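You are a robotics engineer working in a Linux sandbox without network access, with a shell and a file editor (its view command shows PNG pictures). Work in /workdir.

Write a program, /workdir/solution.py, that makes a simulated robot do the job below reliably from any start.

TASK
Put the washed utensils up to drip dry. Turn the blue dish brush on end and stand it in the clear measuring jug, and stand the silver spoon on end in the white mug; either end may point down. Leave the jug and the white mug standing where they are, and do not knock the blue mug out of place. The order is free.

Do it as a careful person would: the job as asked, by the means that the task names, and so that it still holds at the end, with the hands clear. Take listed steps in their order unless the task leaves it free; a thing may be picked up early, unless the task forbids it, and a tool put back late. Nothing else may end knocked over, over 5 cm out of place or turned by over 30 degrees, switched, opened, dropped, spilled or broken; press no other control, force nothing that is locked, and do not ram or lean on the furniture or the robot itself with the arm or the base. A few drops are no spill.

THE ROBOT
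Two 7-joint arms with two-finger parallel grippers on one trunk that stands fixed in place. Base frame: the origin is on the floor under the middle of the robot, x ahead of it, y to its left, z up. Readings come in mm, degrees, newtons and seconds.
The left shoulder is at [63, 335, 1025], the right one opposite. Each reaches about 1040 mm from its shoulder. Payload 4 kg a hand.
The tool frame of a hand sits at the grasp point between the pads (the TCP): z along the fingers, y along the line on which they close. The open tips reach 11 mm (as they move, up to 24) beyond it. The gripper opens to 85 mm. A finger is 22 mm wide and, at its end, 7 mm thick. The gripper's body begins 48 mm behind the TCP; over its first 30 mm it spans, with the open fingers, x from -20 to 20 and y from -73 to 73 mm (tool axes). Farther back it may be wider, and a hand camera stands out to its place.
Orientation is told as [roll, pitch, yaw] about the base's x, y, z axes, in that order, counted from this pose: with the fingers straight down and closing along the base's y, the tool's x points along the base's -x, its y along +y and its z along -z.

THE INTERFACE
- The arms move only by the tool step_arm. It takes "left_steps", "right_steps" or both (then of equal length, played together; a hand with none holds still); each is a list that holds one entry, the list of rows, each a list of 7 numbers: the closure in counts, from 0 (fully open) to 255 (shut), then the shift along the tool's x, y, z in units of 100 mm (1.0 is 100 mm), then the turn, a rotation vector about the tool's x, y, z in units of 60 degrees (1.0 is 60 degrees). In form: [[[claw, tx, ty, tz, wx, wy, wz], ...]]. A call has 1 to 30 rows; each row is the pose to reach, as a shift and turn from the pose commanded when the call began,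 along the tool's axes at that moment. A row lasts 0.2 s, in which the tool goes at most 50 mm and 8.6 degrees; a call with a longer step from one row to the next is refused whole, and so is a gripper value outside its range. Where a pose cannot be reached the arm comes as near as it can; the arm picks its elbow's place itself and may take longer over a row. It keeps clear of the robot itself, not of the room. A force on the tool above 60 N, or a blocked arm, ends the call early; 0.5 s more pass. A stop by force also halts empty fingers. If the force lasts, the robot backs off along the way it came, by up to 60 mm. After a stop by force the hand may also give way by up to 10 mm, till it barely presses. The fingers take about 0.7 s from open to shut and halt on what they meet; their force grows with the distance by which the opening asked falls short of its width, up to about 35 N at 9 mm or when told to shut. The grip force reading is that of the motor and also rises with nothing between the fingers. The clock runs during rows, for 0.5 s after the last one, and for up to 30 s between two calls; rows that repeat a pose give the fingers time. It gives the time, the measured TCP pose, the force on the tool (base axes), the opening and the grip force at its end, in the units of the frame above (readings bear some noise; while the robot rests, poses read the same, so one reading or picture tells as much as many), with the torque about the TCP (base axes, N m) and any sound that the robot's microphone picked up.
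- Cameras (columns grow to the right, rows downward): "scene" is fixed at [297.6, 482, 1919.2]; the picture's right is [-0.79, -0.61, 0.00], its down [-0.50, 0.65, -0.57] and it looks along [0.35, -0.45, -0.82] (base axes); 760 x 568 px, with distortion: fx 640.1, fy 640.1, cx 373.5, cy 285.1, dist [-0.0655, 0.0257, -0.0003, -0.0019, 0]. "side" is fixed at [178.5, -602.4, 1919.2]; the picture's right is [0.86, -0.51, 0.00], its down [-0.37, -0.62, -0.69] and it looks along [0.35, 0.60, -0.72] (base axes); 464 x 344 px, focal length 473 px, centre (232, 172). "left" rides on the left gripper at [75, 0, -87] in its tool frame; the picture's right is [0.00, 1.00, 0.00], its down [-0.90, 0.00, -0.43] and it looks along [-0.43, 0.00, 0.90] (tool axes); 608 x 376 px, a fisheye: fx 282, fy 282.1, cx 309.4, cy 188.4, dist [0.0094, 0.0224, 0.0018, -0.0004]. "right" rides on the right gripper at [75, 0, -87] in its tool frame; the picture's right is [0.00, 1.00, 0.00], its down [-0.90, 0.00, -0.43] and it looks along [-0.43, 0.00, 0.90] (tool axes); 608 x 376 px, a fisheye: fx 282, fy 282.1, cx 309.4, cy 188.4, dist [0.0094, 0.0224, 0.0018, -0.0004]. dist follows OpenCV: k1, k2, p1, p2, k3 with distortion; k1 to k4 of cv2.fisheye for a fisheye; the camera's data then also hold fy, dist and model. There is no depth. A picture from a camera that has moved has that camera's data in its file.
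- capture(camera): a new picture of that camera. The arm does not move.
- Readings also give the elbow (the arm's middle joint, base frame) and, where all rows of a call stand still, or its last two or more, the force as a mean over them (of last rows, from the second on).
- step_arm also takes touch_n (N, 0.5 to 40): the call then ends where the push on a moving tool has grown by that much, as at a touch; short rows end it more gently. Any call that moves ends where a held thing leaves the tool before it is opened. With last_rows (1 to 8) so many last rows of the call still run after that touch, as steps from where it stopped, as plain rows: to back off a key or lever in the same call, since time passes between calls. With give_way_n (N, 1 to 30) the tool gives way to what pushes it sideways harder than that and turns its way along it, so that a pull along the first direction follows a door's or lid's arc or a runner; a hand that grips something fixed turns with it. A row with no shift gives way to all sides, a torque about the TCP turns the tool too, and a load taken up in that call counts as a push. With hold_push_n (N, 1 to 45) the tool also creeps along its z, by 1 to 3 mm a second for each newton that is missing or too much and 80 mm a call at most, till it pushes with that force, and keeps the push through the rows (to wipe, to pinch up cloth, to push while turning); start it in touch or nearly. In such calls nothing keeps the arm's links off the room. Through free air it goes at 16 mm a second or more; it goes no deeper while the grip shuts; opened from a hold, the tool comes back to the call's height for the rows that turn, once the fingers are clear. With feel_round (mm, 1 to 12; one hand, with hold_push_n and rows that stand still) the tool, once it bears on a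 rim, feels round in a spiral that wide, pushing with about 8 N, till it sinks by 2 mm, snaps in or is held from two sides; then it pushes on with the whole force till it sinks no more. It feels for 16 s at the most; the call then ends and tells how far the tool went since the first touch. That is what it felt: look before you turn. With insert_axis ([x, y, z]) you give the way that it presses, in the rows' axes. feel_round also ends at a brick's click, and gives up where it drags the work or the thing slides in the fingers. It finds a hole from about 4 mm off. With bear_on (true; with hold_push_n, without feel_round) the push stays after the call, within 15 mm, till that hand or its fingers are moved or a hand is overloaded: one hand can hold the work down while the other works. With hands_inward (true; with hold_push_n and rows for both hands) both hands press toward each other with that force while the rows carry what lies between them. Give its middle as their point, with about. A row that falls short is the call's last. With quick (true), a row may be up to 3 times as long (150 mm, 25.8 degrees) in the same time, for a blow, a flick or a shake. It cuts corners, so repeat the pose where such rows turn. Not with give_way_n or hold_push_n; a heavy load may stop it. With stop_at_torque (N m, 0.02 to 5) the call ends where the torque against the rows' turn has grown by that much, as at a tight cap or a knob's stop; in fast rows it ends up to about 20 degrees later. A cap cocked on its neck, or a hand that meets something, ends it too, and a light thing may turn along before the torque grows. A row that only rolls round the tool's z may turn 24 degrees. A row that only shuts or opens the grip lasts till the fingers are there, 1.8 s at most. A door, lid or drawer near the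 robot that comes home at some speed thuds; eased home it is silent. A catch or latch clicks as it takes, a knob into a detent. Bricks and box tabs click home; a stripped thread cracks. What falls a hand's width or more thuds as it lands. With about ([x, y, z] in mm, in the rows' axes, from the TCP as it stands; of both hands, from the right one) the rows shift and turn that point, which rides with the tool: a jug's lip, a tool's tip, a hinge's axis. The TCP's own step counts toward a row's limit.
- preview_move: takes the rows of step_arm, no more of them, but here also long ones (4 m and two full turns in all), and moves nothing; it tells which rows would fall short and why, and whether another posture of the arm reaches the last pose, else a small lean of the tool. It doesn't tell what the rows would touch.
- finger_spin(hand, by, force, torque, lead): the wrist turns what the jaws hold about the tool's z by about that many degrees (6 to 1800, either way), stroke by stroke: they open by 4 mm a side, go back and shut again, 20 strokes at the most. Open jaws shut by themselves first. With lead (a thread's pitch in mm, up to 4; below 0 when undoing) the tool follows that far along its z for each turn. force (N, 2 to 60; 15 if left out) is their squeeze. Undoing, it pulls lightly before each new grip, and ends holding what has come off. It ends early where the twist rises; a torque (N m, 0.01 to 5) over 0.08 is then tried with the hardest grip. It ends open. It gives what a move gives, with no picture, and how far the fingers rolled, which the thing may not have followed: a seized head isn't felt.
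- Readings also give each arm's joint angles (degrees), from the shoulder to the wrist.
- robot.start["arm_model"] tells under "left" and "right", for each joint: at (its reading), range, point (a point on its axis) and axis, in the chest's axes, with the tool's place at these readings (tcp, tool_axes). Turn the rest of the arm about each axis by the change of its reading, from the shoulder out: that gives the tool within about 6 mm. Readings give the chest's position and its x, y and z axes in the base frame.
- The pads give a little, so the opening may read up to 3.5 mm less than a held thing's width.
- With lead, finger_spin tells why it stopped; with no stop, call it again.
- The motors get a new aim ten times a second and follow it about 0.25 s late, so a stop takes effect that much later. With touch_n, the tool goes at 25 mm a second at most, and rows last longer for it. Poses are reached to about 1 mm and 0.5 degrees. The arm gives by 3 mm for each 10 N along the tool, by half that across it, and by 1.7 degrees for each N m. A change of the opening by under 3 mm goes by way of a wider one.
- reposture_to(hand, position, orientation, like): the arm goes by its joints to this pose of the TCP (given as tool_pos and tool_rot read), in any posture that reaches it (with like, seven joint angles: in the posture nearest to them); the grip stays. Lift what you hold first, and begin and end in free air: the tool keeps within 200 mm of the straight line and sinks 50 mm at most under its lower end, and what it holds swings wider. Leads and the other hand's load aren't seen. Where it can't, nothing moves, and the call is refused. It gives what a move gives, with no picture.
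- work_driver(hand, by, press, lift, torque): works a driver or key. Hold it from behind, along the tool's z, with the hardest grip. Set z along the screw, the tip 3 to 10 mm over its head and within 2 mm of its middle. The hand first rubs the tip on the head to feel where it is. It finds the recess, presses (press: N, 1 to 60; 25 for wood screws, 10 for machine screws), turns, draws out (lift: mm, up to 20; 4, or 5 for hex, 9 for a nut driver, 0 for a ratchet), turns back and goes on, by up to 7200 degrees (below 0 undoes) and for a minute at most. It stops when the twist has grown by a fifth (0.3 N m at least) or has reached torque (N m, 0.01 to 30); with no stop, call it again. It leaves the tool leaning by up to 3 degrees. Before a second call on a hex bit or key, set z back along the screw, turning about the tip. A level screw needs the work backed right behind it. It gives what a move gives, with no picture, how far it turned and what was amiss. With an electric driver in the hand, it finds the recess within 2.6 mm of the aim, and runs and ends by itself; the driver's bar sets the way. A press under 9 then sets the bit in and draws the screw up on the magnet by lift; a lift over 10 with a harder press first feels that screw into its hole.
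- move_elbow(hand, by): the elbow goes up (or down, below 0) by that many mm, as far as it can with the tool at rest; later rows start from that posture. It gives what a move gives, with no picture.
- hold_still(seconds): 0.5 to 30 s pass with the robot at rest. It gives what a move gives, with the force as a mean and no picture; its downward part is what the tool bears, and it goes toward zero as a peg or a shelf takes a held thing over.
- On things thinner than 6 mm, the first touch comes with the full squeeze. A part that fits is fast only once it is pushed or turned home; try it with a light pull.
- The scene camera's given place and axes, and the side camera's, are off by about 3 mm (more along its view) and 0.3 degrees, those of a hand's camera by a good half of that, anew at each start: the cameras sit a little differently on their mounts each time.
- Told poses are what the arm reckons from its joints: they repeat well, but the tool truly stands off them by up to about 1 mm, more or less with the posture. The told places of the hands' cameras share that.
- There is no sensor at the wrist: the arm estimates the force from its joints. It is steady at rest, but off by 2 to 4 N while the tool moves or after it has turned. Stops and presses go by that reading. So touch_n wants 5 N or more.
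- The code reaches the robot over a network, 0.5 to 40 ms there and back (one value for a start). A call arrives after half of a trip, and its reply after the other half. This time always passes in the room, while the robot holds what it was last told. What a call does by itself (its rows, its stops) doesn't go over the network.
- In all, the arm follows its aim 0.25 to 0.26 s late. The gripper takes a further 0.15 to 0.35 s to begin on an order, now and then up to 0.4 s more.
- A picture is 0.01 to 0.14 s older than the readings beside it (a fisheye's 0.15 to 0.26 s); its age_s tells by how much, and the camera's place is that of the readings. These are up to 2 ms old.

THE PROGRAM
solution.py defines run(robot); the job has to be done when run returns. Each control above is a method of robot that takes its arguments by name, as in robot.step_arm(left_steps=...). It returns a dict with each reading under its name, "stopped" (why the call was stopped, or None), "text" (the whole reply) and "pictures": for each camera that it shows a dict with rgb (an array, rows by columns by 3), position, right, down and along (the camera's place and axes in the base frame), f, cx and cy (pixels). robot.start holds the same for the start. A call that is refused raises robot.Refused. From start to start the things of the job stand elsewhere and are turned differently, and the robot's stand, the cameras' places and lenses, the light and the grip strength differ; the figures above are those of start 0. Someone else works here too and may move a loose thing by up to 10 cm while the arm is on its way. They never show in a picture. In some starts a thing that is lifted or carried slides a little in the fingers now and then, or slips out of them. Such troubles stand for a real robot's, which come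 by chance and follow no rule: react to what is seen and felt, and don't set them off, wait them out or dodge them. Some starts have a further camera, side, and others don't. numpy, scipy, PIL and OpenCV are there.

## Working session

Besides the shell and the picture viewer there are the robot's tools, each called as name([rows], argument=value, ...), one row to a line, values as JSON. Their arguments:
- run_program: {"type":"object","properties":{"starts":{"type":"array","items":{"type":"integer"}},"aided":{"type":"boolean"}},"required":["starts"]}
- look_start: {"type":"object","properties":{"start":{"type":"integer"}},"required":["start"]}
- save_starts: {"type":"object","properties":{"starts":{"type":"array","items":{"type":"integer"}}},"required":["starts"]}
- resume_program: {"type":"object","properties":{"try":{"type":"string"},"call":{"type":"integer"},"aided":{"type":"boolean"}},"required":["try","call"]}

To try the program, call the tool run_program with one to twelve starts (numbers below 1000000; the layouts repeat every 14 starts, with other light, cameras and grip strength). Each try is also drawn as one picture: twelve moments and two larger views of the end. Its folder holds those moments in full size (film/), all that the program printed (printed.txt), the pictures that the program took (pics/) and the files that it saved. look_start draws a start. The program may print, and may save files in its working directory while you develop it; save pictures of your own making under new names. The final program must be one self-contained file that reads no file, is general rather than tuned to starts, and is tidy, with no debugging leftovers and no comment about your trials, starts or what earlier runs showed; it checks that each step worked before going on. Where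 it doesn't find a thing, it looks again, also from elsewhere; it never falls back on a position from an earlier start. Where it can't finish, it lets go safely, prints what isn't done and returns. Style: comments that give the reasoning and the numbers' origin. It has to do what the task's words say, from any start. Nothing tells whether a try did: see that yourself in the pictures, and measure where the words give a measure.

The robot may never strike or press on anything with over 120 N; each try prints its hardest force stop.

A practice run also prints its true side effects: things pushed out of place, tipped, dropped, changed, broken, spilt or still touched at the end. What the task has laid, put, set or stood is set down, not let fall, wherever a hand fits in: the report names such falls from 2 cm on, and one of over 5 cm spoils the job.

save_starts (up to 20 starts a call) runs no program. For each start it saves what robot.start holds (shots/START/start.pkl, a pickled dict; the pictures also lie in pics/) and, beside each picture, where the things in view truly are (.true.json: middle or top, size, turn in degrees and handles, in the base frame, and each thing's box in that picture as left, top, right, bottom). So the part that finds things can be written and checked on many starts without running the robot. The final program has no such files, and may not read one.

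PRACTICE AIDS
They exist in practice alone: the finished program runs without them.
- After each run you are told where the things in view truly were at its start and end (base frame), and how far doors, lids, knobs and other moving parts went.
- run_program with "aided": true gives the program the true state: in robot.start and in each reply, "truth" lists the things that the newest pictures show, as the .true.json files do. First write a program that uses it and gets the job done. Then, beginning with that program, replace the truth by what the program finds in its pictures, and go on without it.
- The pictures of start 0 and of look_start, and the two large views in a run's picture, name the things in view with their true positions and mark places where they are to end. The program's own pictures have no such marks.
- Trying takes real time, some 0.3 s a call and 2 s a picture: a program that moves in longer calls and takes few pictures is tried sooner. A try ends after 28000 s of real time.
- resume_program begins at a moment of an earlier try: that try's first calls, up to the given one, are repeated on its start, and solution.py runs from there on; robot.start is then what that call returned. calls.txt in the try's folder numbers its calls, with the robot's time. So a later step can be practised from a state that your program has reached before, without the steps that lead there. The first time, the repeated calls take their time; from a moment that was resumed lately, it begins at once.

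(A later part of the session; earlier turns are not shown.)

```bash
cd /workdir && cat src/25_view.py src/26_find.py
```

```text
# ---------------------------------------------------------------- pictures

def blur(image, sigma):
    return cv2.GaussianBlur(image, (0, 0), sigma)


def look_up(image, pixels):
    """An image's values at pixels; 0 off the picture."""
    count = pixels.size // 2
    table = np.resize(pixels, (count // 1024 + 1, 1024, 2))     # OpenCV takes at most 32766 rows or columns
    values = cv2.remap(image, table, None, cv2.INTER_LINEAR).reshape((-1,) + image.shape[2:])
    return values[:count].reshape(pixels.shape[:-1] + image.shape[2:])


class View:
    """A picture, its lens, and the part of it that the robot doesn't hide."""

    def __init__(self, link, camera, picture):
        self.camera = camera
        self.eye = np.array(picture["position"], float)
        self.axes = np.array([picture["right"], picture["down"], picture["along"]], float)
        self.focal = np.array([picture["f"], picture.get("fy", picture["f"])])
        self.centre = np.array([picture["cx"], picture["cy"]])
        self.fisheye = picture.get("model") == "fisheye"
        self.dist = np.array(picture.get("dist", np.zeros(5)), float)
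        # Logarithms turn light and colour cast into offsets, which differences cancel; 8 tames the grain in black.
        self.log = np.log(np.asarray(picture["rgb"], np.float32) + 8)
        self.grey = self.log.mean(-1)
        self.soft = blur(self.grey, 2.5)
        self.clear = np.ones(self.grey.shape, np.float32)
        if self.fisheye:
            rows, columns = np.indices(self.grey.shape)
            self.clear[np.hypot(columns - self.centre[0], rows - self.centre[1]) > 1.1 * self.focal[0]] = 0
        for arm in link.arms:
            self._hide(arm)

    def _hide(self, arm):
        place, rot = arm.pose
        reach = np.interp(arm.opening, [18, 52, FULL_OPENING], [TIP_REACH, 20.5, 11.5])
        pad = arm.opening / 2
        for side in (1, -1):
            for box in ((-12, 12), (pad, pad + 10), (-28, reach + 1)), ((-21, 21), (pad + 1, 75), (-78, reach - 38)):
                self._cover(place + np.array(np.meshgrid(*box)).reshape(3, -1).T * [1, side, 1] @ rot.T)
        if arm.name == self.camera:
            self._cover(place + np.array(np.meshgrid((0, 38), (-45, 45), (-78, -69))).reshape(3, -1).T @ rot.T)
            return
        for centre, radius in zip(arm.balls(arm.joints)[FINGER_BALLS:], BALL_RADII[FINGER_BALLS:]):
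            self._cover(centre + (radius + 6) * unit(np.cross(RING @ self.axes, centre - self.eye)))

    def without(self, solids):
        """This view with blue things hidden, and these convex sets of points."""
        view = copy(self)
        view.blue, view.edges, view.glint = self.blue, self.edges, self.glint
        view.clear = self.clear * (blur(self.blue, 3) < 0.05)
        for points in solids:
            view._cover(points)
        return view

    def _cover(self, points):
        pixels = self.project(points)
        pixels = pixels[pixels[:, 0] > -1000]
        if len(pixels) > 2:
            cv2.fillConvexPoly(self.clear, cv2.convexHull(pixels.round().astype(np.int32)), 0)

    @cached_property
    def colour(self):
        """The picture with its cast taken out; most of a kitchen is grey."""
        colour = self.log - self.grey[..., None]
        return colour - np.median(colour[(self.clear > 0) & (self.grey >= np.median(self.grey))], 0)

    @cached_property
    def blue(self):
        """0 to 1; blue plastic and glaze reflect at least 1.5 times as much blue as red."""
        return np.clip((blur(self.colour[..., 2] - self.colour[..., 0], 0.7) - 0.12) / 0.3, 0, 1) * self.clear

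    @cached_property
    def tint(self):
        """About 1 through the jug, whose plastic lets 2 % more green pass than red and blue.

        The weights cancel a change from warm to cool light. Black is too grainy to tell, and blue would count too.
        """
        tint = blur(self.colour @ np.float32([-0.7, 1, -0.3]), 1.2) / 0.022
        telling = (blur(self.grey, 1.2) > np.log(60)) & (blur(self.blue, 2) < 0.04)
        return np.clip(tint, -0.4, 1.3) * telling * self.clear

    @cached_property
    def edges(self):
        """How well the picture runs along one direction at each pixel, as a vector at twice its angle.

        It is blind to which side is the brighter, as chrome needs, and speckle runs every way and averages out.
        """
        down, right = np.gradient(blur(self.grey, 0.6))
        tensor = blur(np.stack([down * down - right * right, -2 * down * right, down * down + right * right], -1), 1.3)
        grain = np.median(tensor[..., 2][self.clear > 0])
        return tensor[..., :2] / (tensor[..., 2:] + grain) * self.clear[..., None]

    @cached_property
    def unlined(self):
        """1 where no edge runs."""
        return self.clear * (norm(blur(self.edges, 2.5)) < 0.4)

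    @cached_property
    def glint(self):
        """Contrast of a few pixels' size that runs in more than one direction, as in a spoon's bowl."""
        down, right = np.gradient(blur(self.grey, 1.2))
        a, b, c = (blur(product, 2.5) for product in (down * down, down * right, right * right))
        least = (a + c) / 2 - np.hypot((a - c) / 2, b)
        return least / (least + 4 * np.median(least[self.clear > 0])) * self.clear

    def along(self, lines):
        """For each piece of polylines: how well the picture runs along it, from -1 to 1."""
        pixels = self.project(lines)
        right, down = np.moveaxis(np.diff(pixels, axis=-2), -1, 0)
        edges = look_up(self.edges, (pixels[..., 1:, :] + pixels[..., :-1, :]) / 2)
        return (edges[..., 0] * (right * right - down * down) + edges[..., 1] * 2 * right * down) / (right * right + down * down + 1)

    def project(self, points):
        """The pixels of points; far off the picture for those beyond the lens model's range."""
        x, y, z = np.moveaxis(((points - self.eye) @ self.axes.T).astype(np.float32), -1, 0)
        k = self.dist.tolist()
        if self.fisheye:
            radius = np.hypot(x, y) + 1e-6
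            angle = np.arctan2(radius, z)
            square = angle * angle
            gain = angle * (1 + square * (k[0] + square * (k[1] + square * (k[2] + square * k[3])))) / radius
            x, y, outside = x * gain, y * gain, angle > 1.6
        else:
            x, y = x / np.maximum(z, 1), y / np.maximum(z, 1)
            square = x * x + y * y
            gain = 1 + square * (k[0] + square * (k[1] + square * k[4]))
            x, y, outside = (x * gain + 2 * k[2] * x * y + k[3] * (square + 2 * x * x),
                             y * gain + k[2] * (square + 2 * y * y) + 2 * k[3] * x * y, square > 1.5)
        pixels = (np.stack([x, y], -1) * self.focal + self.centre).astype(np.float32)
        pixels[outside] = -2000
        return pixels

    def sample(self, image, points):
        return look_up(image, self.project(points))


# ---------------------------------------------------------------- fitting the things' shapes to pictures

def best_fit(score, seeds, spread, keep=12):
    """Climb from the best seeds by ever finer random steps; gives the best pose and its score."""
    rng = np.random.default_rng(0)
    values = np.concatenate([score(part) for part in np.array_split(seeds, len(seeds) // 2000 + 1)])
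    best = seeds[np.argsort(-values)[:keep]]
    for step in 0.7 ** np.arange(3 + 2 * len(spread)):
        trials = best[:, None] + rng.normal(size=(len(best), 32, len(spread))) * step * np.asarray(spread)
        trials[:, 0] = best
        values = score(trials.reshape(-1, len(spread))).reshape(len(best), -1)
        best, values = trials[np.arange(len(best)), values.argmax(1)], values.max(1)
    return best[values.argmax()], values.max()


def pooled(evidence):
    """One score from each view's (score, share seen). Hidden parts tell nothing, and little seen proves little."""
    scores, seen = np.sum(evidence, 0)
    return scores / (np.maximum(seen, min(0.35 * len(evidence), 1.2)) + 0.15)


def by_part(fit, seen, head):
    """Means over both sides of the handle, and of the head."""
    weights = np.stack([part / part.sum() for part in (~head, head)], -1)
    return (fit * seen).mean(1) @ weights, seen.mean(1) @ weights


def utensil_evidence(utensil, view, origins, axes, lying):
    x, z, half_width, half_thickness = utensil.stations.T
    spine = np.column_stack([x, 0 * x, z])
    # In the utensil's frame: the outline that its oval section shows to the eye, and a margin of two pixels or so.
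    rays = rotate(transposed(axes), view.eye - origins)[:, None] - spine
    across = unit(np.cross([1.0, 0, 0], rays))
    section = np.column_stack([0 * x, half_width, half_thickness])
    flank = section * unit(section * across)
    margin = 1 + 1.5 * norm(rays)[..., None] / view.focal[0]

    def sides(offsets, middle=spine):
        return origins[:, None, None] + np.stack([middle + offsets, middle - offsets], 1) @ transposed(axes)[:, None]

    if utensil.look == "blue":
        ends = np.outer(np.sign(x) * (np.abs(x) > 0.92 * x[-1]), [1, 0, 0])
        inside, outside = sides(0.75 * flank), sides(flank + margin * across, spine + margin * ends)
        seen = view.sample(view.clear, inside) * view.sample(view.clear, outside)
        fit = view.sample(view.blue, inside) - view.sample(view.blue, outside)
        # From below, the bristles hide the head, and their coarse grain stands in for the blue.
        hidden = np.clip(-2 * unit(rays)[:, None, :, 2], 0, 1) * (x > utensil.neck)
        if hidden.any():
            tuft = sides(0.7 * flank, spine * [0.7, 0, 0.35] + [0.3 * utensil.keel[0], 0, 0])
            fit += hidden * (1.5 * view.sample(view.glint, tuft) - view.sample(view.blue, tuft) - 0.45 - fit)
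        return by_part(fit, seen, x > utensil.neck)
    # Chrome mirrors the room, so only its outline tells, and the glints in its bowl.
    bowl = x[:-1] > utensil.neck
    outline, inside = sides(flank), sides(0.5 * flank)
    fit = view.along(outline) + bowl * (view.sample(view.glint, inside)[..., 1:] - 0.35) * (1.0 if lying else 0.3)
    if lying:
        # An edge of the sink or the counter runs on through the bowl, and is brighter on one side.
        beside = view.sample(view.soft, sides(flank + 3 * (margin + 1) * across))[..., 1:]
        fit -= 0.6 * bowl * view.along(sides(0 * flank)[:, :1]) + 0.9 * np.minimum(np.abs(np.diff(beside, axis=1)), 0.5)
    seen = view.sample(view.clear, outline)
    return by_part(fit, np.minimum(seen[..., 1:], seen[..., :-1]), bowl)


def utensil_score(utensil, views, origins, axes, lying=False):
    """The weaker of handle and head counts most, since much in a kitchen looks like one of them."""
    parts = pooled([utensil_evidence(utensil, view, origins, axes, lying) for view in views])
    return (parts.min(-1) + parts.mean(-1)) / 2


def find_lying(utensil, views, top, counter, expected=None):
    """The pose of a utensil that lies anywhere on the counter, and its score."""
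    rng = np.random.default_rng(0)
    x, z = utensil.spine[utensil.spine[:, 2].argmax(), :2]
    heads = at_height(counter.places(6, -50), top + z)
    hints = pooled([(view.sample((view.blue if utensil.look == "blue" else view.glint) * view.clear, heads),
                     view.sample(view.clear, heads)) for view in views])
    likely = heads[np.argsort(-hints + 0.2 * (counter.inland(heads) < 0))[:400], :2]
    index, yaw = grid(np.arange(len(likely)), np.radians(np.arange(0, 360, 5))).T
    seeds = np.column_stack([likely[index.astype(int)] - x * heading(yaw)[:, :2], yaw, 0 * yaw])
    if expected is not None:
        seeds = np.concatenate([seeds, expected + rng.normal(size=(3000, 4)) * [6, 6, 0.05, 0]])

    def favour(poses):
        """A close contest goes to where it was seen before, and to right side up."""
        near = 0.0 if expected is None else np.exp(-(lying_apart(poses, expected) / 25) ** 2)
        return 0.08 * near + 0.08 * (poses[..., 3] == 0)

    def score(poses):
        frames = utensil.lying_frames(poses, top)
        overhang = (counter.inland(utensil.centres(*frames)) < -10).mean(1)
        return utensil_score(utensil, views, *frames, lying=True) - 0.1 * overhang + favour(poses)

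    first = best_fit(score, seeds, (3, 3, 0.03, 0), keep=24)
    # Rolled over, it still draws that fit onto its handle, though perhaps end for end.
    seeds = first[0] + rng.normal(size=(6000, 4)) * [10, 10, 0.08, 0]
    seeds[::2, 2] += np.pi
    seeds[:, 3] = np.radians(rng.choice(utensil.rolls, len(seeds)))
    pose, value = max(first, best_fit(score, seeds, (3, 3, 0.03, 0)), key=lambda fit: fit[1])
    return pose, value - favour(pose)


def lying_apart(poses, other):
    """How far lying poses differ, a turn counted at 100 mm from the middle."""
    return np.hypot(norm(poses[..., :2] - other[:2]), 100 * norm(heading(poses[..., 2]) - heading(other[2])))


# How far a utensil may go in the fingers: along and across its handle and up the pads; its roll, pitch and yaw.
HOLD_PLAY = np.array([14, 2.5, 6, 0.3, 0.17, 0.03])


def find_held(utensil, views, origin, axes, grip, closing):
    """The origin and axes of a held utensil, near those that it should have, and its score.

    closing runs from one finger's pad to the other's.
    """
    pivot, along = origin + axes @ utensil.point(grip), axes @ utensil.tangent(grip)
    across = unit(closing - along * (closing @ along))
    jaws = np.column_stack([along, across, np.cross(along, across)])

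    def frames(changes):
        turned = jaws @ Rotation.from_euler("xyz", changes[..., 3:]).as_matrix() @ jaws.T
        return pivot + changes[..., :3] @ jaws.T + turned @ (origin - pivot), turned @ axes

    def score(changes):
        # A squeezed handle may also flip onto another of its sides; the opening tells that to 1.5 mm.
        origins, turned = frames(changes)
        surprise = np.minimum((changes / HOLD_PLAY) ** 2, [np.inf, np.inf, np.inf, 6, np.inf, np.inf]).sum(-1)
        surprise += ((utensil.width(grip, unit(closing) @ turned) - norm(closing)) / 1.5) ** 2
        return utensil_score(utensil, views, origins, turned) - 0.012 * surprise

    seeds = np.random.default_rng(0).normal(size=(6000, 6)) * HOLD_PLAY * [1, 0.5, 0.6, 0.5, 1, 0.5]
    seeds[::2, 3] = np.linspace(-np.pi, np.pi, 3000)
    change, value = best_fit(score, seeds, HOLD_PLAY * [0.3, 0.6, 0.4, 0.5, 0.25, 0.6], keep=20)
    return *frames(change), value


def standing_score(utensil, views, top, axis):
    """How well the views show a utensil head down in its vessel, leaning any way."""
    vessel = utensil.vessel
    x, z, radius = utensil.balls[-1]
    reach = np.array([vessel.foot_radius - 0.6 * radius, vessel.rim_radius])

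    def frames(poses):
        """poses: x and y of the lower end and of where it passes the rim, in shares of reach; its roll, times 0.3."""
        foot = at_height(axis[:2] + poses[..., :2] * reach[0], top + vessel.floor + radius)
        ahead = unit(foot - at_height(axis[:2] + poses[..., 2:4] * reach[1], top + vessel.height))
        left = unit(np.cross(heading(poses[..., 4] / 0.3), ahead))
        axes = np.stack([ahead, left, np.cross(ahead, left)], -1)
        return foot - axes @ [x, 0, z], axes

    def score(poses):
        # The mug hides the spoon's bowl, so only the handle counts.
        parts = pooled([utensil_evidence(utensil, view, *frames(poses), False) for view in views])
        return parts[:, 0] - np.maximum(0, norm(poses[:, :4].reshape(-1, 2, 2)) - [1, 1.15]).sum(1)

    angle, foot, rim, roll = grid(np.radians(np.arange(0, 360, 5)), (-0.9, -0.4, 0.1), (0.7, 0.85, 1.0),
                                  np.radians(np.arange(0, 360, 60))).T
    way = heading(angle)[:, :2]
    return best_fit(score, np.column_stack([way * foot[:, None], way * rim[:, None], 0.3 * (angle + roll)]), [0.08] * 5)[1]


def vessel_solids(vessel, top, place):
    """Convex sets of points that cover a vessel at this x, y and handle direction."""
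    foot = at_height(place, top)
    handle = foot + heading(place[2]) * vessel.handle[:, :1] + vessel.handle[:, 1:] * UP
    return [foot + np.concatenate([RING * (vessel.foot_radius + 5), RING * (vessel.rim_radius + 6) + (vessel.height + 3) * UP]),
            (handle[:, None] + 14 * RING).reshape(-1, 3)]


def vessel_evidence(vessel, view, feet):
    """feet are the middles of the vessel's underside."""
    rise = view.eye[2] - feet[:, 2:]
    away = bearing(feet - view.eye)[:, None]
    # Seen from the eye the rim covers a larger circle on the counter; the outline's sides touch it and the foot.
    growth = rise / np.maximum(rise - vessel.height, 1)
    apart = norm((feet - view.eye)[:, :2])[:, None] * (growth - 1)
    side = np.arccos(np.clip((vessel.foot_radius - vessel.rim_radius * growth) / (apart + 1), -1, 1))
    wall_shows = np.clip(4 * np.sin(side[:, 0]) - 1, 0, 1)

    def points(level, angle, margin=0.0):
        radius = vessel.foot_radius + level * (vessel.rim_radius - vessel.foot_radius) + margin
        return feet[:, None] + heading(away + angle) * np.asarray(radius)[..., None] + np.asarray(level)[..., None] * vessel.height * UP

    def outline(margin, far):
        """From one end of the rim's far part down the side, round the foot and up again; then that far part."""
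        down, near = np.linspace(1, 0, 4), np.linspace(1, -1, 7)[1:-1]
        return np.concatenate([points(down, side, margin), points(0.0, np.pi - (np.pi - side) * near, margin),
                               points(down[::-1], -side, margin), points(1.0, side * np.linspace(-1, 1, far + 2)[1:-1], margin)], 1)

    if vessel.look == "clear":
        # Seen from above, most of the outline's points crowd together, so each counts by the length that it stands for.
        rays = unit(outline(0.0, 14) - view.eye)
        lengths = norm(np.roll(rays, 1, 1) - np.roll(rays, -1, 1))
        inside, outside = (np.array([outline(margin, 14), outline(3 * margin, 14)]) for margin in (-4, 4))
        seen = view.sample(view.clear, inside) * view.sample(view.clear, outside) * lengths / lengths.mean(1, keepdims=True)
        return ((view.sample(view.tint, inside) - view.sample(view.tint, outside)) * seen).mean((0, 2)), seen.mean((0, 2))
    rim, body = points(1.0, np.linspace(0, 2 * np.pi, 21), -1.5), outline(0.0, 0)
    wall = points(np.repeat([0.3, 0.7], 3), np.pi + np.tile([-0.7, 0, 0.7], 2))
    blue = view.sample(view.blue, wall).mean(1) * (0.5 if vessel.look == "blue" else -1)
    return (0.6 * view.along(rim).mean(1) + wall_shows * (0.4 * view.along(body).mean(1) + blue),
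            0.6 * view.sample(view.clear, rim).mean(1) + 0.4 * wall_shows * view.sample(view.clear, body).mean(1))


def find_vessel(vessel, views, top, places):
    """The x and y of a vessel's axis, sought from these places, and its score."""
    return best_fit(lambda at: pooled([vessel_evidence(vessel, view, at_height(at, top)) for view in views]), places, (3, 3))


def find_handle(vessel, views, top, axis):
    """The direction in which a vessel's handle points, and its lead over any other direction."""
    angles = np.radians(np.arange(0, 360, 3))
    line = at_height(axis, top) + heading(angles)[:, None] * vessel.handle[:, :1] + vessel.handle[:, 1:] * UP
    evidence = []
    for view in views:
        across = unit(np.cross(np.gradient(line, axis=1), line - view.eye))
        if vessel.look == "clear":
            fit = view.sample(view.tint, line) - (view.sample(view.tint, line + 14 * across) + view.sample(view.tint, line - 14 * across)) / 2
        else:
            fit = (view.along(line + 5 * across) + view.along(line - 5 * across)) / 2
        evidence.append((fit.mean(1), view.sample(view.clear, line).mean(1)))
    scores = pooled(evidence)
    best = scores.argmax()
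    return angles[best], scores[best] - scores[np.cos(angles - angles[best]) < 0.9].max()
```

```bash
cd /workdir && cat src/27_counter.py src/30_room.py
```

```text
# ---------------------------------------------------------------- the counter

USUAL_TOP = 900.0       # a kitchen counter's standard height, until this one's is measured
CELL = 2.0              # the size of the counter's speckles
SLACK = 3               # cells by which two cameras may disagree; each is about 3 mm off at this range


def speckle(view, plane):
    """The fine grain that a view shows on a level grid, scaled to the same strength everywhere."""
    grey = view.sample(view.grey, plane)
    grain = blur(grey, 0.9) - blur(grey, 3)
    return grain / np.sqrt(blur(grain * grain, 4) + 1e-5) * (view.sample(view.unlined, plane) > 0.99)


def level_grid(middle, half_size, z):
    steps = np.arange(-half_size, half_size, CELL)
    return at_height(grid(steps, steps) + middle[:2], z).reshape(len(steps), len(steps), 3)


def far_pairs(views, plane):
    """The speckles of each two views that are far enough apart to tell heights."""
    grains = [(view.eye, speckle(view, plane)) for view in views]
    return [(a, b) for (eye, a), (other_eye, b) in combinations(grains, 2) if norm(eye - other_eye) > 120]


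def measure_top(views, middle):
    """The height at which the views' speckles agree best round this place."""
    heights, inner = USUAL_TOP + np.arange(-70, 71, 2.5), (slice(SLACK, -SLACK),) * 2
    agreement = [sum(cv2.matchTemplate(a, b[inner], cv2.TM_CCORR).max() for a, b in far_pairs(views, level_grid(middle, 220, z)))
                 for z in heights]
    return heights[np.argmax(ndimage.gaussian_filter1d(agreement, 2.0))]


def depth_in(mask):
    return cv2.distanceTransform(np.pad(mask, 1).astype(np.uint8), cv2.DIST_L2, 5)[1:-1, 1:-1] * CELL


def rounded(mask, radius):
    """The part of a mask that discs of this radius can cover."""
    return cv2.distanceTransform((depth_in(mask) < radius).astype(np.uint8), cv2.DIST_L2, 5) <= radius / CELL


def signed_depth(mask):
    return depth_in(mask) - cv2.distanceTransform((~mask).astype(np.uint8), cv2.DIST_L2, 5) * CELL


def bare_counter(views, plane):
    """Where on a level grid the views show the same speckles."""
    match = np.zeros(plane.shape[:2], np.float32)
    for a, b in far_pairs(views, plane):
        for shift in grid(*[range(-SLACK, SLACK + 1)] * 2):
            match = np.maximum(match, cv2.blur(a * np.roll(b, shift, (0, 1)), (17, 17)))
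    # Chance matches come in small patches.
    parts, _ = ndimage.label(rounded(match > 0.5, 12))
    return (parts > 0) & (np.bincount(parts.ravel())[parts] * CELL ** 2 > 3000)


class Counter:
    """Two maps of the worktop without its sink: where it likely is, to seek things, and where it surely is."""

    def __init__(self, plane, bare):
        self.plane, self.middle = plane, plane[bare].mean(0)
        hull = np.zeros(bare.shape, np.uint8)
        cv2.fillConvexPoly(hull, cv2.convexHull(np.argwhere(bare)[:, ::-1].astype(np.int32)), 1)
        # A gap as small as a mug's is likely counter, and one as narrow as a utensil's surely.
        gaps = (hull > 0) & ~bare
        likely = (hull > 0) & ~ndimage.binary_propagation(depth_in(gaps) > 85, mask=rounded(gaps, 65))
        self.likely, self.sure = signed_depth(likely), signed_depth(likely & ~rounded(~bare, 50))

    def inland(self, points, surely=False):
        """How far points lie inside the counter's edge; below 0 outside."""
        index = np.clip(((points[..., :2] - self.plane[0, 0, :2]) / CELL).astype(int), 0, len(self.plane) - 1)
        return (self.sure if surely else self.likely)[index[..., 0], index[..., 1]]

    def places(self, pitch, inland):
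        step = round(pitch / CELL)
        return self.plane[::step, ::step, :2][self.likely[::step, ::step] > inland]


def map_counter(views, middle):
    """The Counter round this place, or None if the views don't show it."""
    plane = level_grid(middle, 620, measure_top(views, middle))
    bare = bare_counter(views, plane)
    return Counter(plane, bare) if bare.any() else None


# ---------------------------------------------------------------- room and free moves

UNSEEN_HEIGHT = 255.0   # a kettle's; kept free over the counter until it has been surveyed


class Room:
    """What the arms must keep clear of: the counter, upright cylinders on it, a fence, each other."""

    def __init__(self, link):
        self.link = link
        self.top = USUAL_TOP
        self.counter = None
        self.vessels = {}                   # vessel: x, y and the direction of its handle
        self.posts = {}                     # thing: rows of x, y, radius, height over the counter
        self.fence = np.zeros((0, 3))       # outward normal and offset of each side

    def set_counter(self, counter):
        """The fence goes round the robot, the vessels and the wide part of the counter: wall and tap stay outside."""
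        self.counter = counter
        parts, _ = ndimage.label(rounded(counter.likely > 0, 60))
        wide = counter.plane[parts == np.bincount(parts.ravel(), parts.ravel() > 0).argmax()]
        discs = [arm.shoulder + 350 * RING for arm in self.link.arms]
        discs += [self.rim(vessel) + (vessel.rim_radius + 20) * RING for vessel in self.vessels]
        self.fence = ConvexHull(np.concatenate([wide, *discs])[:, :2]).equations

    def set_vessel(self, vessel, place):
        self.vessels[vessel] = place
        self.posts[vessel] = [(*(place + out * heading(place[2]))[:2], *size) for out, *size in vessel.posts]

    def set_lying(self, utensil, pose):
        centres = utensil.centres(*utensil.lying_frames(pose, 0.0))
        self.posts[utensil] = [(x, y, radius + 6, z + radius) for (x, y, z), radius in zip(centres, utensil.balls[:, 2])]

    def set_standing(self, utensil):
        """It may come to lean any way, its upper end up to 0.43 of its length off the vessel's axis."""
        length = np.ptp(utensil.spine[:, 0])
        self.posts[utensil] = [(*self.vessels[utensil.vessel][:2], 0.43 * length, length)]

    def rim(self, vessel):
        return at_height(self.vessels[vessel], self.top + vessel.height)

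    def gaps(self, centres, radii, skip=()):
        """Each ball's distance from the posts and the fence."""
        gap = np.full(centres.shape[:-1], 500.0)
        for thing, posts in self.posts.items():
            for x, y, radius, height in posts if thing not in skip else ():
                out = np.hypot(centres[..., 0] - x, centres[..., 1] - y) - radius
                over = centres[..., 2] - self.top - height
                gap = np.minimum(gap, np.where((out > 0) & (over > 0), np.hypot(out, over), np.maximum(out, over)))
        if len(self.fence):
            gap = np.minimum(gap, -(centres[..., :2] @ self.fence[:, :2].T + self.fence[:, 2]).max(-1))
        return gap - radii

    def arm_gap(self, arm, q, skip=(), tips_down=False, alone=False):
        """The least clearance of an arm in each posture; with tips_down the fingertips may reach the counter."""
        centres = arm.balls(q)
        over = centres[..., 2] - self.top - BALL_RADII
        over[..., :len(HAND_BALLS)] -= 0 if self.counter else UNSEEN_HEIGHT
        if tips_down:
            over[..., :TIP_BALLS] = np.inf
        gap = np.minimum(self.gaps(centres, BALL_RADII, skip), over).min(-1)
        if alone:
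            return gap
        # The controller keeps a berth of its own between the arms: 50 mm more stays out of it.
        other = self.link.other(arm)
        for centre, radius in zip(other.balls(other.joints), BALL_RADII):
            gap = np.minimum(gap, (norm(centres - centre) - BALL_RADII).min(-1) - radius - 50)
        return gap


ROUTE_GAP = 22.0        # covers the corners that the lagging arm cuts and the error of what was seen
WORK_GAP = 6.0          # the same for slow, straight moves
REACH_MISS = 3.0


@dataclass
class Route:
    places: np.ndarray
    rots: np.ndarray
    end: np.ndarray         # the posture that the arm really arrives in
    cost: float


def plan_route(room, arm, start, goal, load=None, skip=(), alone=False):
    """The cheapest clear Route between two postures, straight in the joints or by way of others, or None.

    load holds the balls (x, y, z, radius in the tool frame) of what the hand carries.
    """
    ends = np.array([start, goal])
    places, rots = arm.forward(ends)[:2]
    # Lifting is tried with the tool drawn toward the shoulder too, since the arm reaches less far up there.
    lifts = [height * UP + inward * unit((arm.shoulder - places) * [1, 1, 0])
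             for height, inward in ((0, 0), (60, 0), (120, 30), (200, 80))]
    raised = np.tile(ends, (len(lifts), 1, 1))
    for _ in range(12):
        raised = arm.step(raised, places + np.array(lifts), rots)[0]
    ways = [(u, v) for u in raised[:, 0] for v in raised[:3, 1]]
    for swerve in np.random.default_rng(0).normal(0, 0.25, (24, 7)):
        u, v = raised[len(ways) % 3 + 1, 0], raised[len(ways) % 2, 1]
        middle = np.clip((u + v) / 2 + swerve - [0, 0.15, 0, 0, 0, 0, 0], arm.low + 0.1, arm.high - 0.1)
        ways += [(u, middle), (middle, v)]
    corners = np.array([(start, u, v, goal) for u, v in ways])
    lengths = np.cumsum(norm(np.diff(corners, axis=1, prepend=corners[:, :1])) + 1e-6, 1)
    paths = np.array([[np.interp(np.linspace(0, 1, 49)[1:] * length[-1], length, joint) for joint in way.T]
                      for way, length in zip(corners, lengths)]).transpose(2, 0, 1)
    places, rots = arm.forward(paths)[:2]
    postures, miss = arm.track(start, places, rots)
    postures = np.concatenate([np.broadcast_to(start, postures[:1].shape), postures])
    all_places, all_rots = arm.forward(postures)[:2]
    gaps = room.arm_gap(arm, postures, skip, alone=alone)
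    cost = 0.5 * lengths[:, -1] + arm.strain(postures).max(0) + arm.strain(postures[-1])
    if load is not None:
        centres = all_places[:, :, None] + load[:, :3] @ transposed(all_rots)
        over = centres[..., 2] - room.top - load[:, 3]
        gaps = np.minimum(gaps, np.minimum(room.gaps(centres, load[:, 3], skip), over).min(-1))
        # Should it slip, it had better fall from low down, and onto the counter.
        off_counter = np.maximum(0, 50 - room.counter.inland(centres.mean(-2), surely=True))
        cost += (off_counter.max(0) + off_counter.mean(0)) / 15 + over.mean(-1).max(0) / 100
    # A tight place at either end may be left or entered, as long as the way there is no tighter.
    needed = np.minimum(gaps[0] + norm(all_places - all_places[0]) / 8,
                        np.maximum(gaps[-1], WORK_GAP) + norm(all_places - all_places[-1]) / 8)
    cost += np.maximum(0, 50 - gaps).mean(0) / 10
    cost[(miss > REACH_MISS) | (gaps < np.minimum(ROUTE_GAP, needed - 2)).any(0)] = np.inf
    best = np.argmin(cost)
    return Route(places[:, best], rots[:, best], postures[-1, best], cost[best]) if np.isfinite(cost[best]) else None


def camera_poses(eyes, target, upward):
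    """Tool poses from which the hand's camera looks at a point, the picture's top toward upward."""
    along = unit(target - eyes)
    right = unit(np.cross(along, upward))
    rots = np.stack([right, np.cross(along, right), along], -1) @ CAMERA_AXES
    rots = Rotation.from_matrix(rots).as_matrix()
    return eyes - rots @ CAMERA_PLACE, rots


def plan_view(room, arm, target, distance, turned=0.0, alone=True):
    """Postures from which an arm's camera sees a point well, the best first, each with its cost.

    The best eye is steep over the point and on the shoulder's side of it, swung round by turned.
    """
    outward = bearing(target - arm.shoulder)
    swing, tilt, stretch, roll = (v.ravel() for v in np.meshgrid(
        np.radians(np.arange(-90, 91, 30)), np.radians([12, 25, 38, 52]), [1, 1.25, 1.6, 2.1], np.radians([-30, 0, 30])))
    rays = heading(outward + swing) * np.sin(tilt)[:, None] - np.cos(tilt)[:, None] * UP
    eyes = target - rays * distance * stretch[:, None]
    q, miss = arm.solve(*camera_poses(eyes, target, heading(outward + swing / 2 + roll) + 0.5 * UP))
    gap = room.arm_gap(arm, q, alone=alone)
    cost = (4 * (stretch - 1) + 2 * np.abs(tilt - 0.35) + 0.8 * np.abs(swing - turned) + 0.4 * np.abs(roll)
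            + 3 * arm.strain(q) + np.maximum(0, 60 - gap) / 20)
    cost[(miss > 1) | (gap < ROUTE_GAP + 5)] = np.inf
    return [(cost[i], arm, q[i]) for i in np.argsort(cost)[:6] if np.isfinite(cost[i])]
```

```bash
cd /workdir && cat src/40_plan.py
```

```text
# ---------------------------------------------------------------- planning a pick and a stand

GRIP_OPENING = 44.0     # 10 mm to spare on each side of the brush's handle
TIP_GAP = 0.8           # between the shut fingertips and the counter
POISE = 55.0            # the hand waits this far over its grip for a last look
LIFT = 35.0             # and lifts by this much before it sets off
HOVER = 28.0            # the lower end waits this far over the rim
SLANTS = np.radians([-12, -6, 0, 6, 12])    # going down at 12 degrees, a handle still passes the rim by 15 mm


@dataclass
class Hold:
    """How a utensil lies in the tool frame. The arrays have a leading axis, for many candidates."""
    origin: np.ndarray
    axes: np.ndarray
    grip: np.ndarray        # x of the grip on the utensil

    def pick(self, index):
        return Hold(self.origin[index], self.axes[index], self.grip[index])

    def load(self, utensil):
        """The first candidate's balls, as plan_route takes them."""
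        return np.column_stack([utensil.centres(self.origin[0], self.axes[0]), utensil.balls[:, 2]])

    def foot(self, utensil):
        """The centre and radius of the ball at the lower end, and the direction to it from the grip."""
        x, z, radius = utensil.balls[-1]
        centre = np.array([x, 0, z])
        return self.origin + rotate(self.axes, centre), radius, rotate(self.axes, unit(centre - utensil.point(self.grip)))


@dataclass
class Way:
    """A way to take a utensil."""
    cost: float
    arm: Arm
    grip: np.ndarray        # a row of grip_table
    poised: np.ndarray      # the posture over it
    spot: np.ndarray = None     # a pose to lay it in, if it can't be stood from where it lies


def grip_table(utensil, grips, tilts, skews=(0,)):
    """Rows of x on the utensil, the fingers' tilt toward its head, side, skew and cost.

    side is 1 with the hand's camera toward the head, else -1. Fingers that close askew swing the utensil into line.
    """
    return np.array([(x, np.radians(tilt), side, np.radians(skew),
                      cost + 0.3 * rank + utensil.blind_cost * (side < 0) + abs(skew) / 5)
                     for x, cost in grips for rank, tilt in enumerate(tilts) for side in (1, -1) for skew in skews])


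def grip_costs(arm, grips, failed):
    """A place at which this arm's hold has failed costs 1 more each time, so that others get their turn."""
    return grips[:, -1] + [failed.count((arm, x)) for x in grips[:, 0]]


def squared(grip):
    """The same grip once the utensil has swung into line."""
    return grip * [1, 1, 1, 0, 1]


def swung(lying, x, angles):
    """Lying poses turned about the place x on the utensil."""
    poses = lying + np.outer(angles, [0, 0, 1, 0])
    poses[:, :2] += x[:, None] * (heading(lying[..., 2]) - heading(poses[:, 2]))[:, :2]
    return poses


def fingertip_drop(tilt, reach=TIP_REACH):
    """How far the fingers' lowest corner lies under the TCP."""
    return reach * np.cos(tilt) + FINGER_HALF_WIDTH * np.abs(np.sin(tilt))


def grip_poses(utensil, lying, top, grips):
    """Tool poses that take a lying utensil across its handle, and the holds they give."""
    grip, tilt, side, skew, _ = np.broadcast_to(grips, (max(lying.size // 4, grips.size // 5), 5)).T
    origins, axes = utensil.lying_frames(swung(lying, grip, skew), top)
    forward = heading(bearing(rotate(axes, utensil.tangent(grip))))
    cos, sin = np.cos(tilt)[:, None], np.sin(tilt)[:, None]
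    z, x = sin * forward - cos * UP, side[:, None] * (cos * forward + sin * UP)
    rots = np.stack([x, np.cross(z, x), z], -1)
    points = origins + rotate(axes, utensil.point(grip))
    # The fingertips end just over the counter, unless the handle would then lie behind the TCP.
    places = points - z * np.maximum(top + TIP_GAP + fingertip_drop(tilt) - points[:, 2], 0)[:, None] / cos
    return places, rots, Hold(rotate(transposed(rots), origins - places), transposed(rots) @ axes, grip)


def reach_costs(room, arm, utensil, lying, grips, start=None):
    """For lying poses and grips: the postures poised over them, those after the lift, and the costs."""
    places, rots, _ = grip_poses(utensil, lying, room.top, grips)
    start = arm.solve(places + POISE * UP, rots)[0] if start is None else start
    way = places + np.array([POISE, LIFT, 15, -4, LIFT])[:, None, None] * UP
    postures, miss = arm.track(start, way, np.stack([rots] * len(way)))
    gaps = room.arm_gap(arm, postures, skip=(utensil,), tips_down=True, alone=True).min(0)
    return postures[0], postures[-1], work_cost(arm, postures, miss, gaps)


def work_cost(arm, postures, miss, gaps):
    """Infinite where it can't be done. Joints near their ends and narrow gaps leave nothing for corrections."""
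    cost = 3 * arm.strain(postures).max(0) + np.maximum(0, 30 - gaps) / 8
    return np.where((miss < REACH_MISS) & (gaps > WORK_GAP), cost, np.inf)


def hover_poses(room, utensil, hold, azimuth, slant):
    """Tool poses with the lower end over the vessel's middle and the fingers pointing along azimuth.

    slant is the angle by which the utensil leans away from the hand.
    """
    foot, radius, down = hold.foot(utensil)
    ahead = unit(UP - down * down[:, 2:])           # the tool's z, square to the utensil
    away = heading(azimuth)
    hinge = np.cross(UP, away)
    upright = (np.stack([away, -hinge, np.broadcast_to(-UP, away.shape)], -1)
               @ np.stack([ahead, np.cross(down, ahead), down], -2))
    rots = turn(hinge * slant[:, None]) @ upright
    return room.rim(utensil.vessel) + (HOVER + radius) * UP - rotate(rots, foot), rots


def slant_of(utensil, hold, rots):
    down = rotate(rots, hold.foot(utensil)[2])
    return -np.arcsin((down * heading(bearing(rots[..., 2]))).sum(-1))


def lean_path(utensil, hold, places, rots):
    """Tip a standing utensil away from the hand, its lower end staying where it is."""
    foot = hold.foot(utensil)[0]
    angles = utensil.lean - np.maximum(0, slant_of(utensil, hold, rots))
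    leaned = turn(unit(np.cross(UP, rots[..., 2])) * angles[:, None] * np.linspace(0, 1, 4)[1:, None, None]) @ rots
    return places + rotate(rots, foot) - rotate(leaned, foot), leaned


def back_off_path(place, rot):
    """Draw the open fingers off the utensil, then rise."""
    return np.stack([place - 35 * rot[..., 2], place - 75 * rot[..., 2] + 40 * UP]), np.stack([rot, rot])


def stand_cost(room, arm, utensil, hold, q, alone=True):
    """What it costs to go down from hovering postures, lean and back off."""
    vessel = utensil.vessel
    places, rots = arm.forward(q)[:2]
    down = places - np.linspace(0, HOVER + vessel.height - vessel.floor, 6)[:, None, None] * UP, np.stack([rots] * 6)
    lean = lean_path(utensil, hold, down[0][-1], rots)
    back = back_off_path(lean[0][-1], lean[1][-1])
    postures, miss = arm.track(q, *(np.concatenate(parts) for parts in zip(down, lean, back)))
    gaps = room.arm_gap(arm, postures, (utensil,), alone=alone).min(0)
    return work_cost(arm, postures, miss, gaps) + 20 * np.abs(slant_of(utensil, hold, rots))


def hover_choices(room, arm, utensil, holds, slants):
    """For each hold: the hovering postures from all sides, and their costs."""
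    azimuths = bearing(room.rim(utensil.vessel) - arm.shoulder) + np.radians(np.arange(-120, 121, 10))
    count = len(holds.grip)
    index, azimuth, slant = grid(np.arange(count), azimuths, slants).T
    holds = holds.pick(index.astype(int))
    q, miss = arm.solve(*hover_poses(room, utensil, holds, azimuth, slant))
    cost = np.where(miss < 1, stand_cost(room, arm, utensil, holds, q), np.inf)
    return q.reshape(count, -1, 7), cost.reshape(count, -1)


def cheapest(costs, count):
    """The indices of the lowest finite costs."""
    order = np.argsort(costs)[:count]
    return order[np.isfinite(costs[order])]


def plan_carry(room, arm, utensil, hold, start, spot=None, grip=None):
    """A Route for a held utensil to a hover from which it can be stood, or to over a spot; else None."""
    load = hold.load(utensil)
    if spot is not None:
        grip = squared(grip)
        route = plan_route(room, arm, start, reach_costs(room, arm, utensil, spot, grip)[1][0], load, (utensil,))
        return route if route and np.isfinite(reach_costs(room, arm, utensil, spot, grip, route.end)[2][0]) else None
    (goals,), (costs,) = hover_choices(room, arm, utensil, hold, SLANTS)
    routes = []
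    for i in cheapest(costs + 0.5 * norm(goals - start), 6):
        route = plan_route(room, arm, start, goals[i], load, (utensil,))
        if route:
            route.cost += stand_cost(room, arm, utensil, hold, route.end[None])[0]
            routes += [route] if np.isfinite(route.cost) else []
        if len(routes) == 2:
            break
    return min(routes, key=lambda route: route.cost, default=None)


def lying_gaps(room, utensil, poses):
    """For each of its balls in lying poses: how far it is from other things, and how far inside the counter's edge."""
    centres = utensil.centres(*utensil.lying_frames(poses, room.top))
    return room.gaps(centres, utensil.balls[:, 2], (utensil,)), room.counter.inland(centres, surely=True)


def free_spots(room, utensil, roll):
    """Poses in which the utensil would lie wholly on the counter, with room round it."""
    places = room.counter.places(40, 50)
    index, yaw = grid(np.arange(len(places)), np.radians(np.arange(0, 360, 30))).T
    spots = np.column_stack([places[index.astype(int)], yaw, np.full(len(yaw), roll)])
    return spots[np.minimum(*lying_gaps(room, utensil, spots)).min(1) > 35]


def relay_grips(room, utensil, lying):
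    """All grips by which it could be laid elsewhere; the farther from its balance, the likelier it droops."""
    # At a skew of 25 degrees, the brush's handle just fits between the fingers.
    grips = grip_table(utensil, [(x, ((x - utensil.balance) / 45) ** 2) for x in utensil.other_grips],
                       (0, 15, -15, 30, -30, 45, -45), (0, 25, -25))
    x, tilt, _, skew, _ = grips.T
    short_of_head = x + FINGER_HALF_WIDTH + 1.6 * utensil.middle * np.maximum(0, np.tan(-tilt)) <= utensil.neck
    gaps = np.array([lying_gaps(room, utensil, swung(lying, x, share * skew))[0] for share in (0, 0.5, 1)])
    return grips[short_of_head & (gaps >= np.minimum(gaps[0], WORK_GAP)).all((0, 2))]


def plan_relays(room, utensil, lying, failed, standing):
    """Ways to lay the utensil where it can be taken better. standing: for each arm, grips and their costs."""
    spots = free_spots(room, utensil, lying[3])
    if not len(spots):
        return []
    onward = np.full(len(spots), np.inf)
    for arm, grips, costs in standing:
        for side in (1, -1):
            for i in cheapest(np.where(grips[:, 2] == side, costs, np.inf), 2):
                onward = np.minimum(onward, costs[i] + reach_costs(room, arm, utensil, spots, grips[i])[2])
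    # A short way leaves it less time to slip, and mid-counter it is safest from being pushed off.
    onward += lying_apart(spots, lying) / 300 + np.maximum(0, 130 - room.counter.inland(spots, surely=True)) / 100
    best = cheapest(onward, 150)
    grips, ways = relay_grips(room, utensil, lying), []
    for arm in room.link.arms if len(best) else ():
        poised, lifted, costs = reach_costs(room, arm, utensil, lying, grips)
        costs += grip_costs(arm, grips, failed)
        for i in cheapest(costs, 6):
            _, there, laying = reach_costs(room, arm, utensil, spots[best], squared(grips[i]))
            # A second pick is a second chance for things to go wrong: 3 more.
            totals = 3 + costs[i] + 0.3 * norm(there - lifted[i]) + laying + onward[best]
            ways += [Way(totals[k], arm, grips[i], poised[i], spots[best[k]]) for k in cheapest(totals, 2)]
    return ways


def plan_ways(room, utensil, lying, failed):
    """Ways to take a lying utensil, the best first. failed lists the arm and the x of each hold that failed."""
    grips = grip_table(utensil, utensil.grips, utensil.tilts)
    holds = grip_poses(utensil, lying, room.top, grips)[2]
    ways, standing = [], []
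    for arm in room.link.arms:
        poised, lifted, costs = reach_costs(room, arm, utensil, lying, grips)
        # The slants are kept in reserve, for when it turns in the fingers.
        hovering, stand_costs = hover_choices(room, arm, utensil, holds, [0.0])
        stand_costs += grip_costs(arm, grips, failed)[:, None]
        costs += (stand_costs + 0.5 * norm(hovering - lifted[:, None])).min(1)
        ways += [Way(costs[i], arm, grips[i], poised[i]) for i in cheapest(costs, 6)]
        standing.append((arm, grips, stand_costs.min(1)))
    # Laying it elsewhere first hardly ever costs under 7, so that is only worked out when needed.
    yield from sorted((way for way in ways if way.cost < 7), key=lambda way: way.cost)
    others = [way for way in ways if way.cost >= 7] + plan_relays(room, utensil, lying, failed, standing)
    yield from sorted(others, key=lambda way: way.cost)
```

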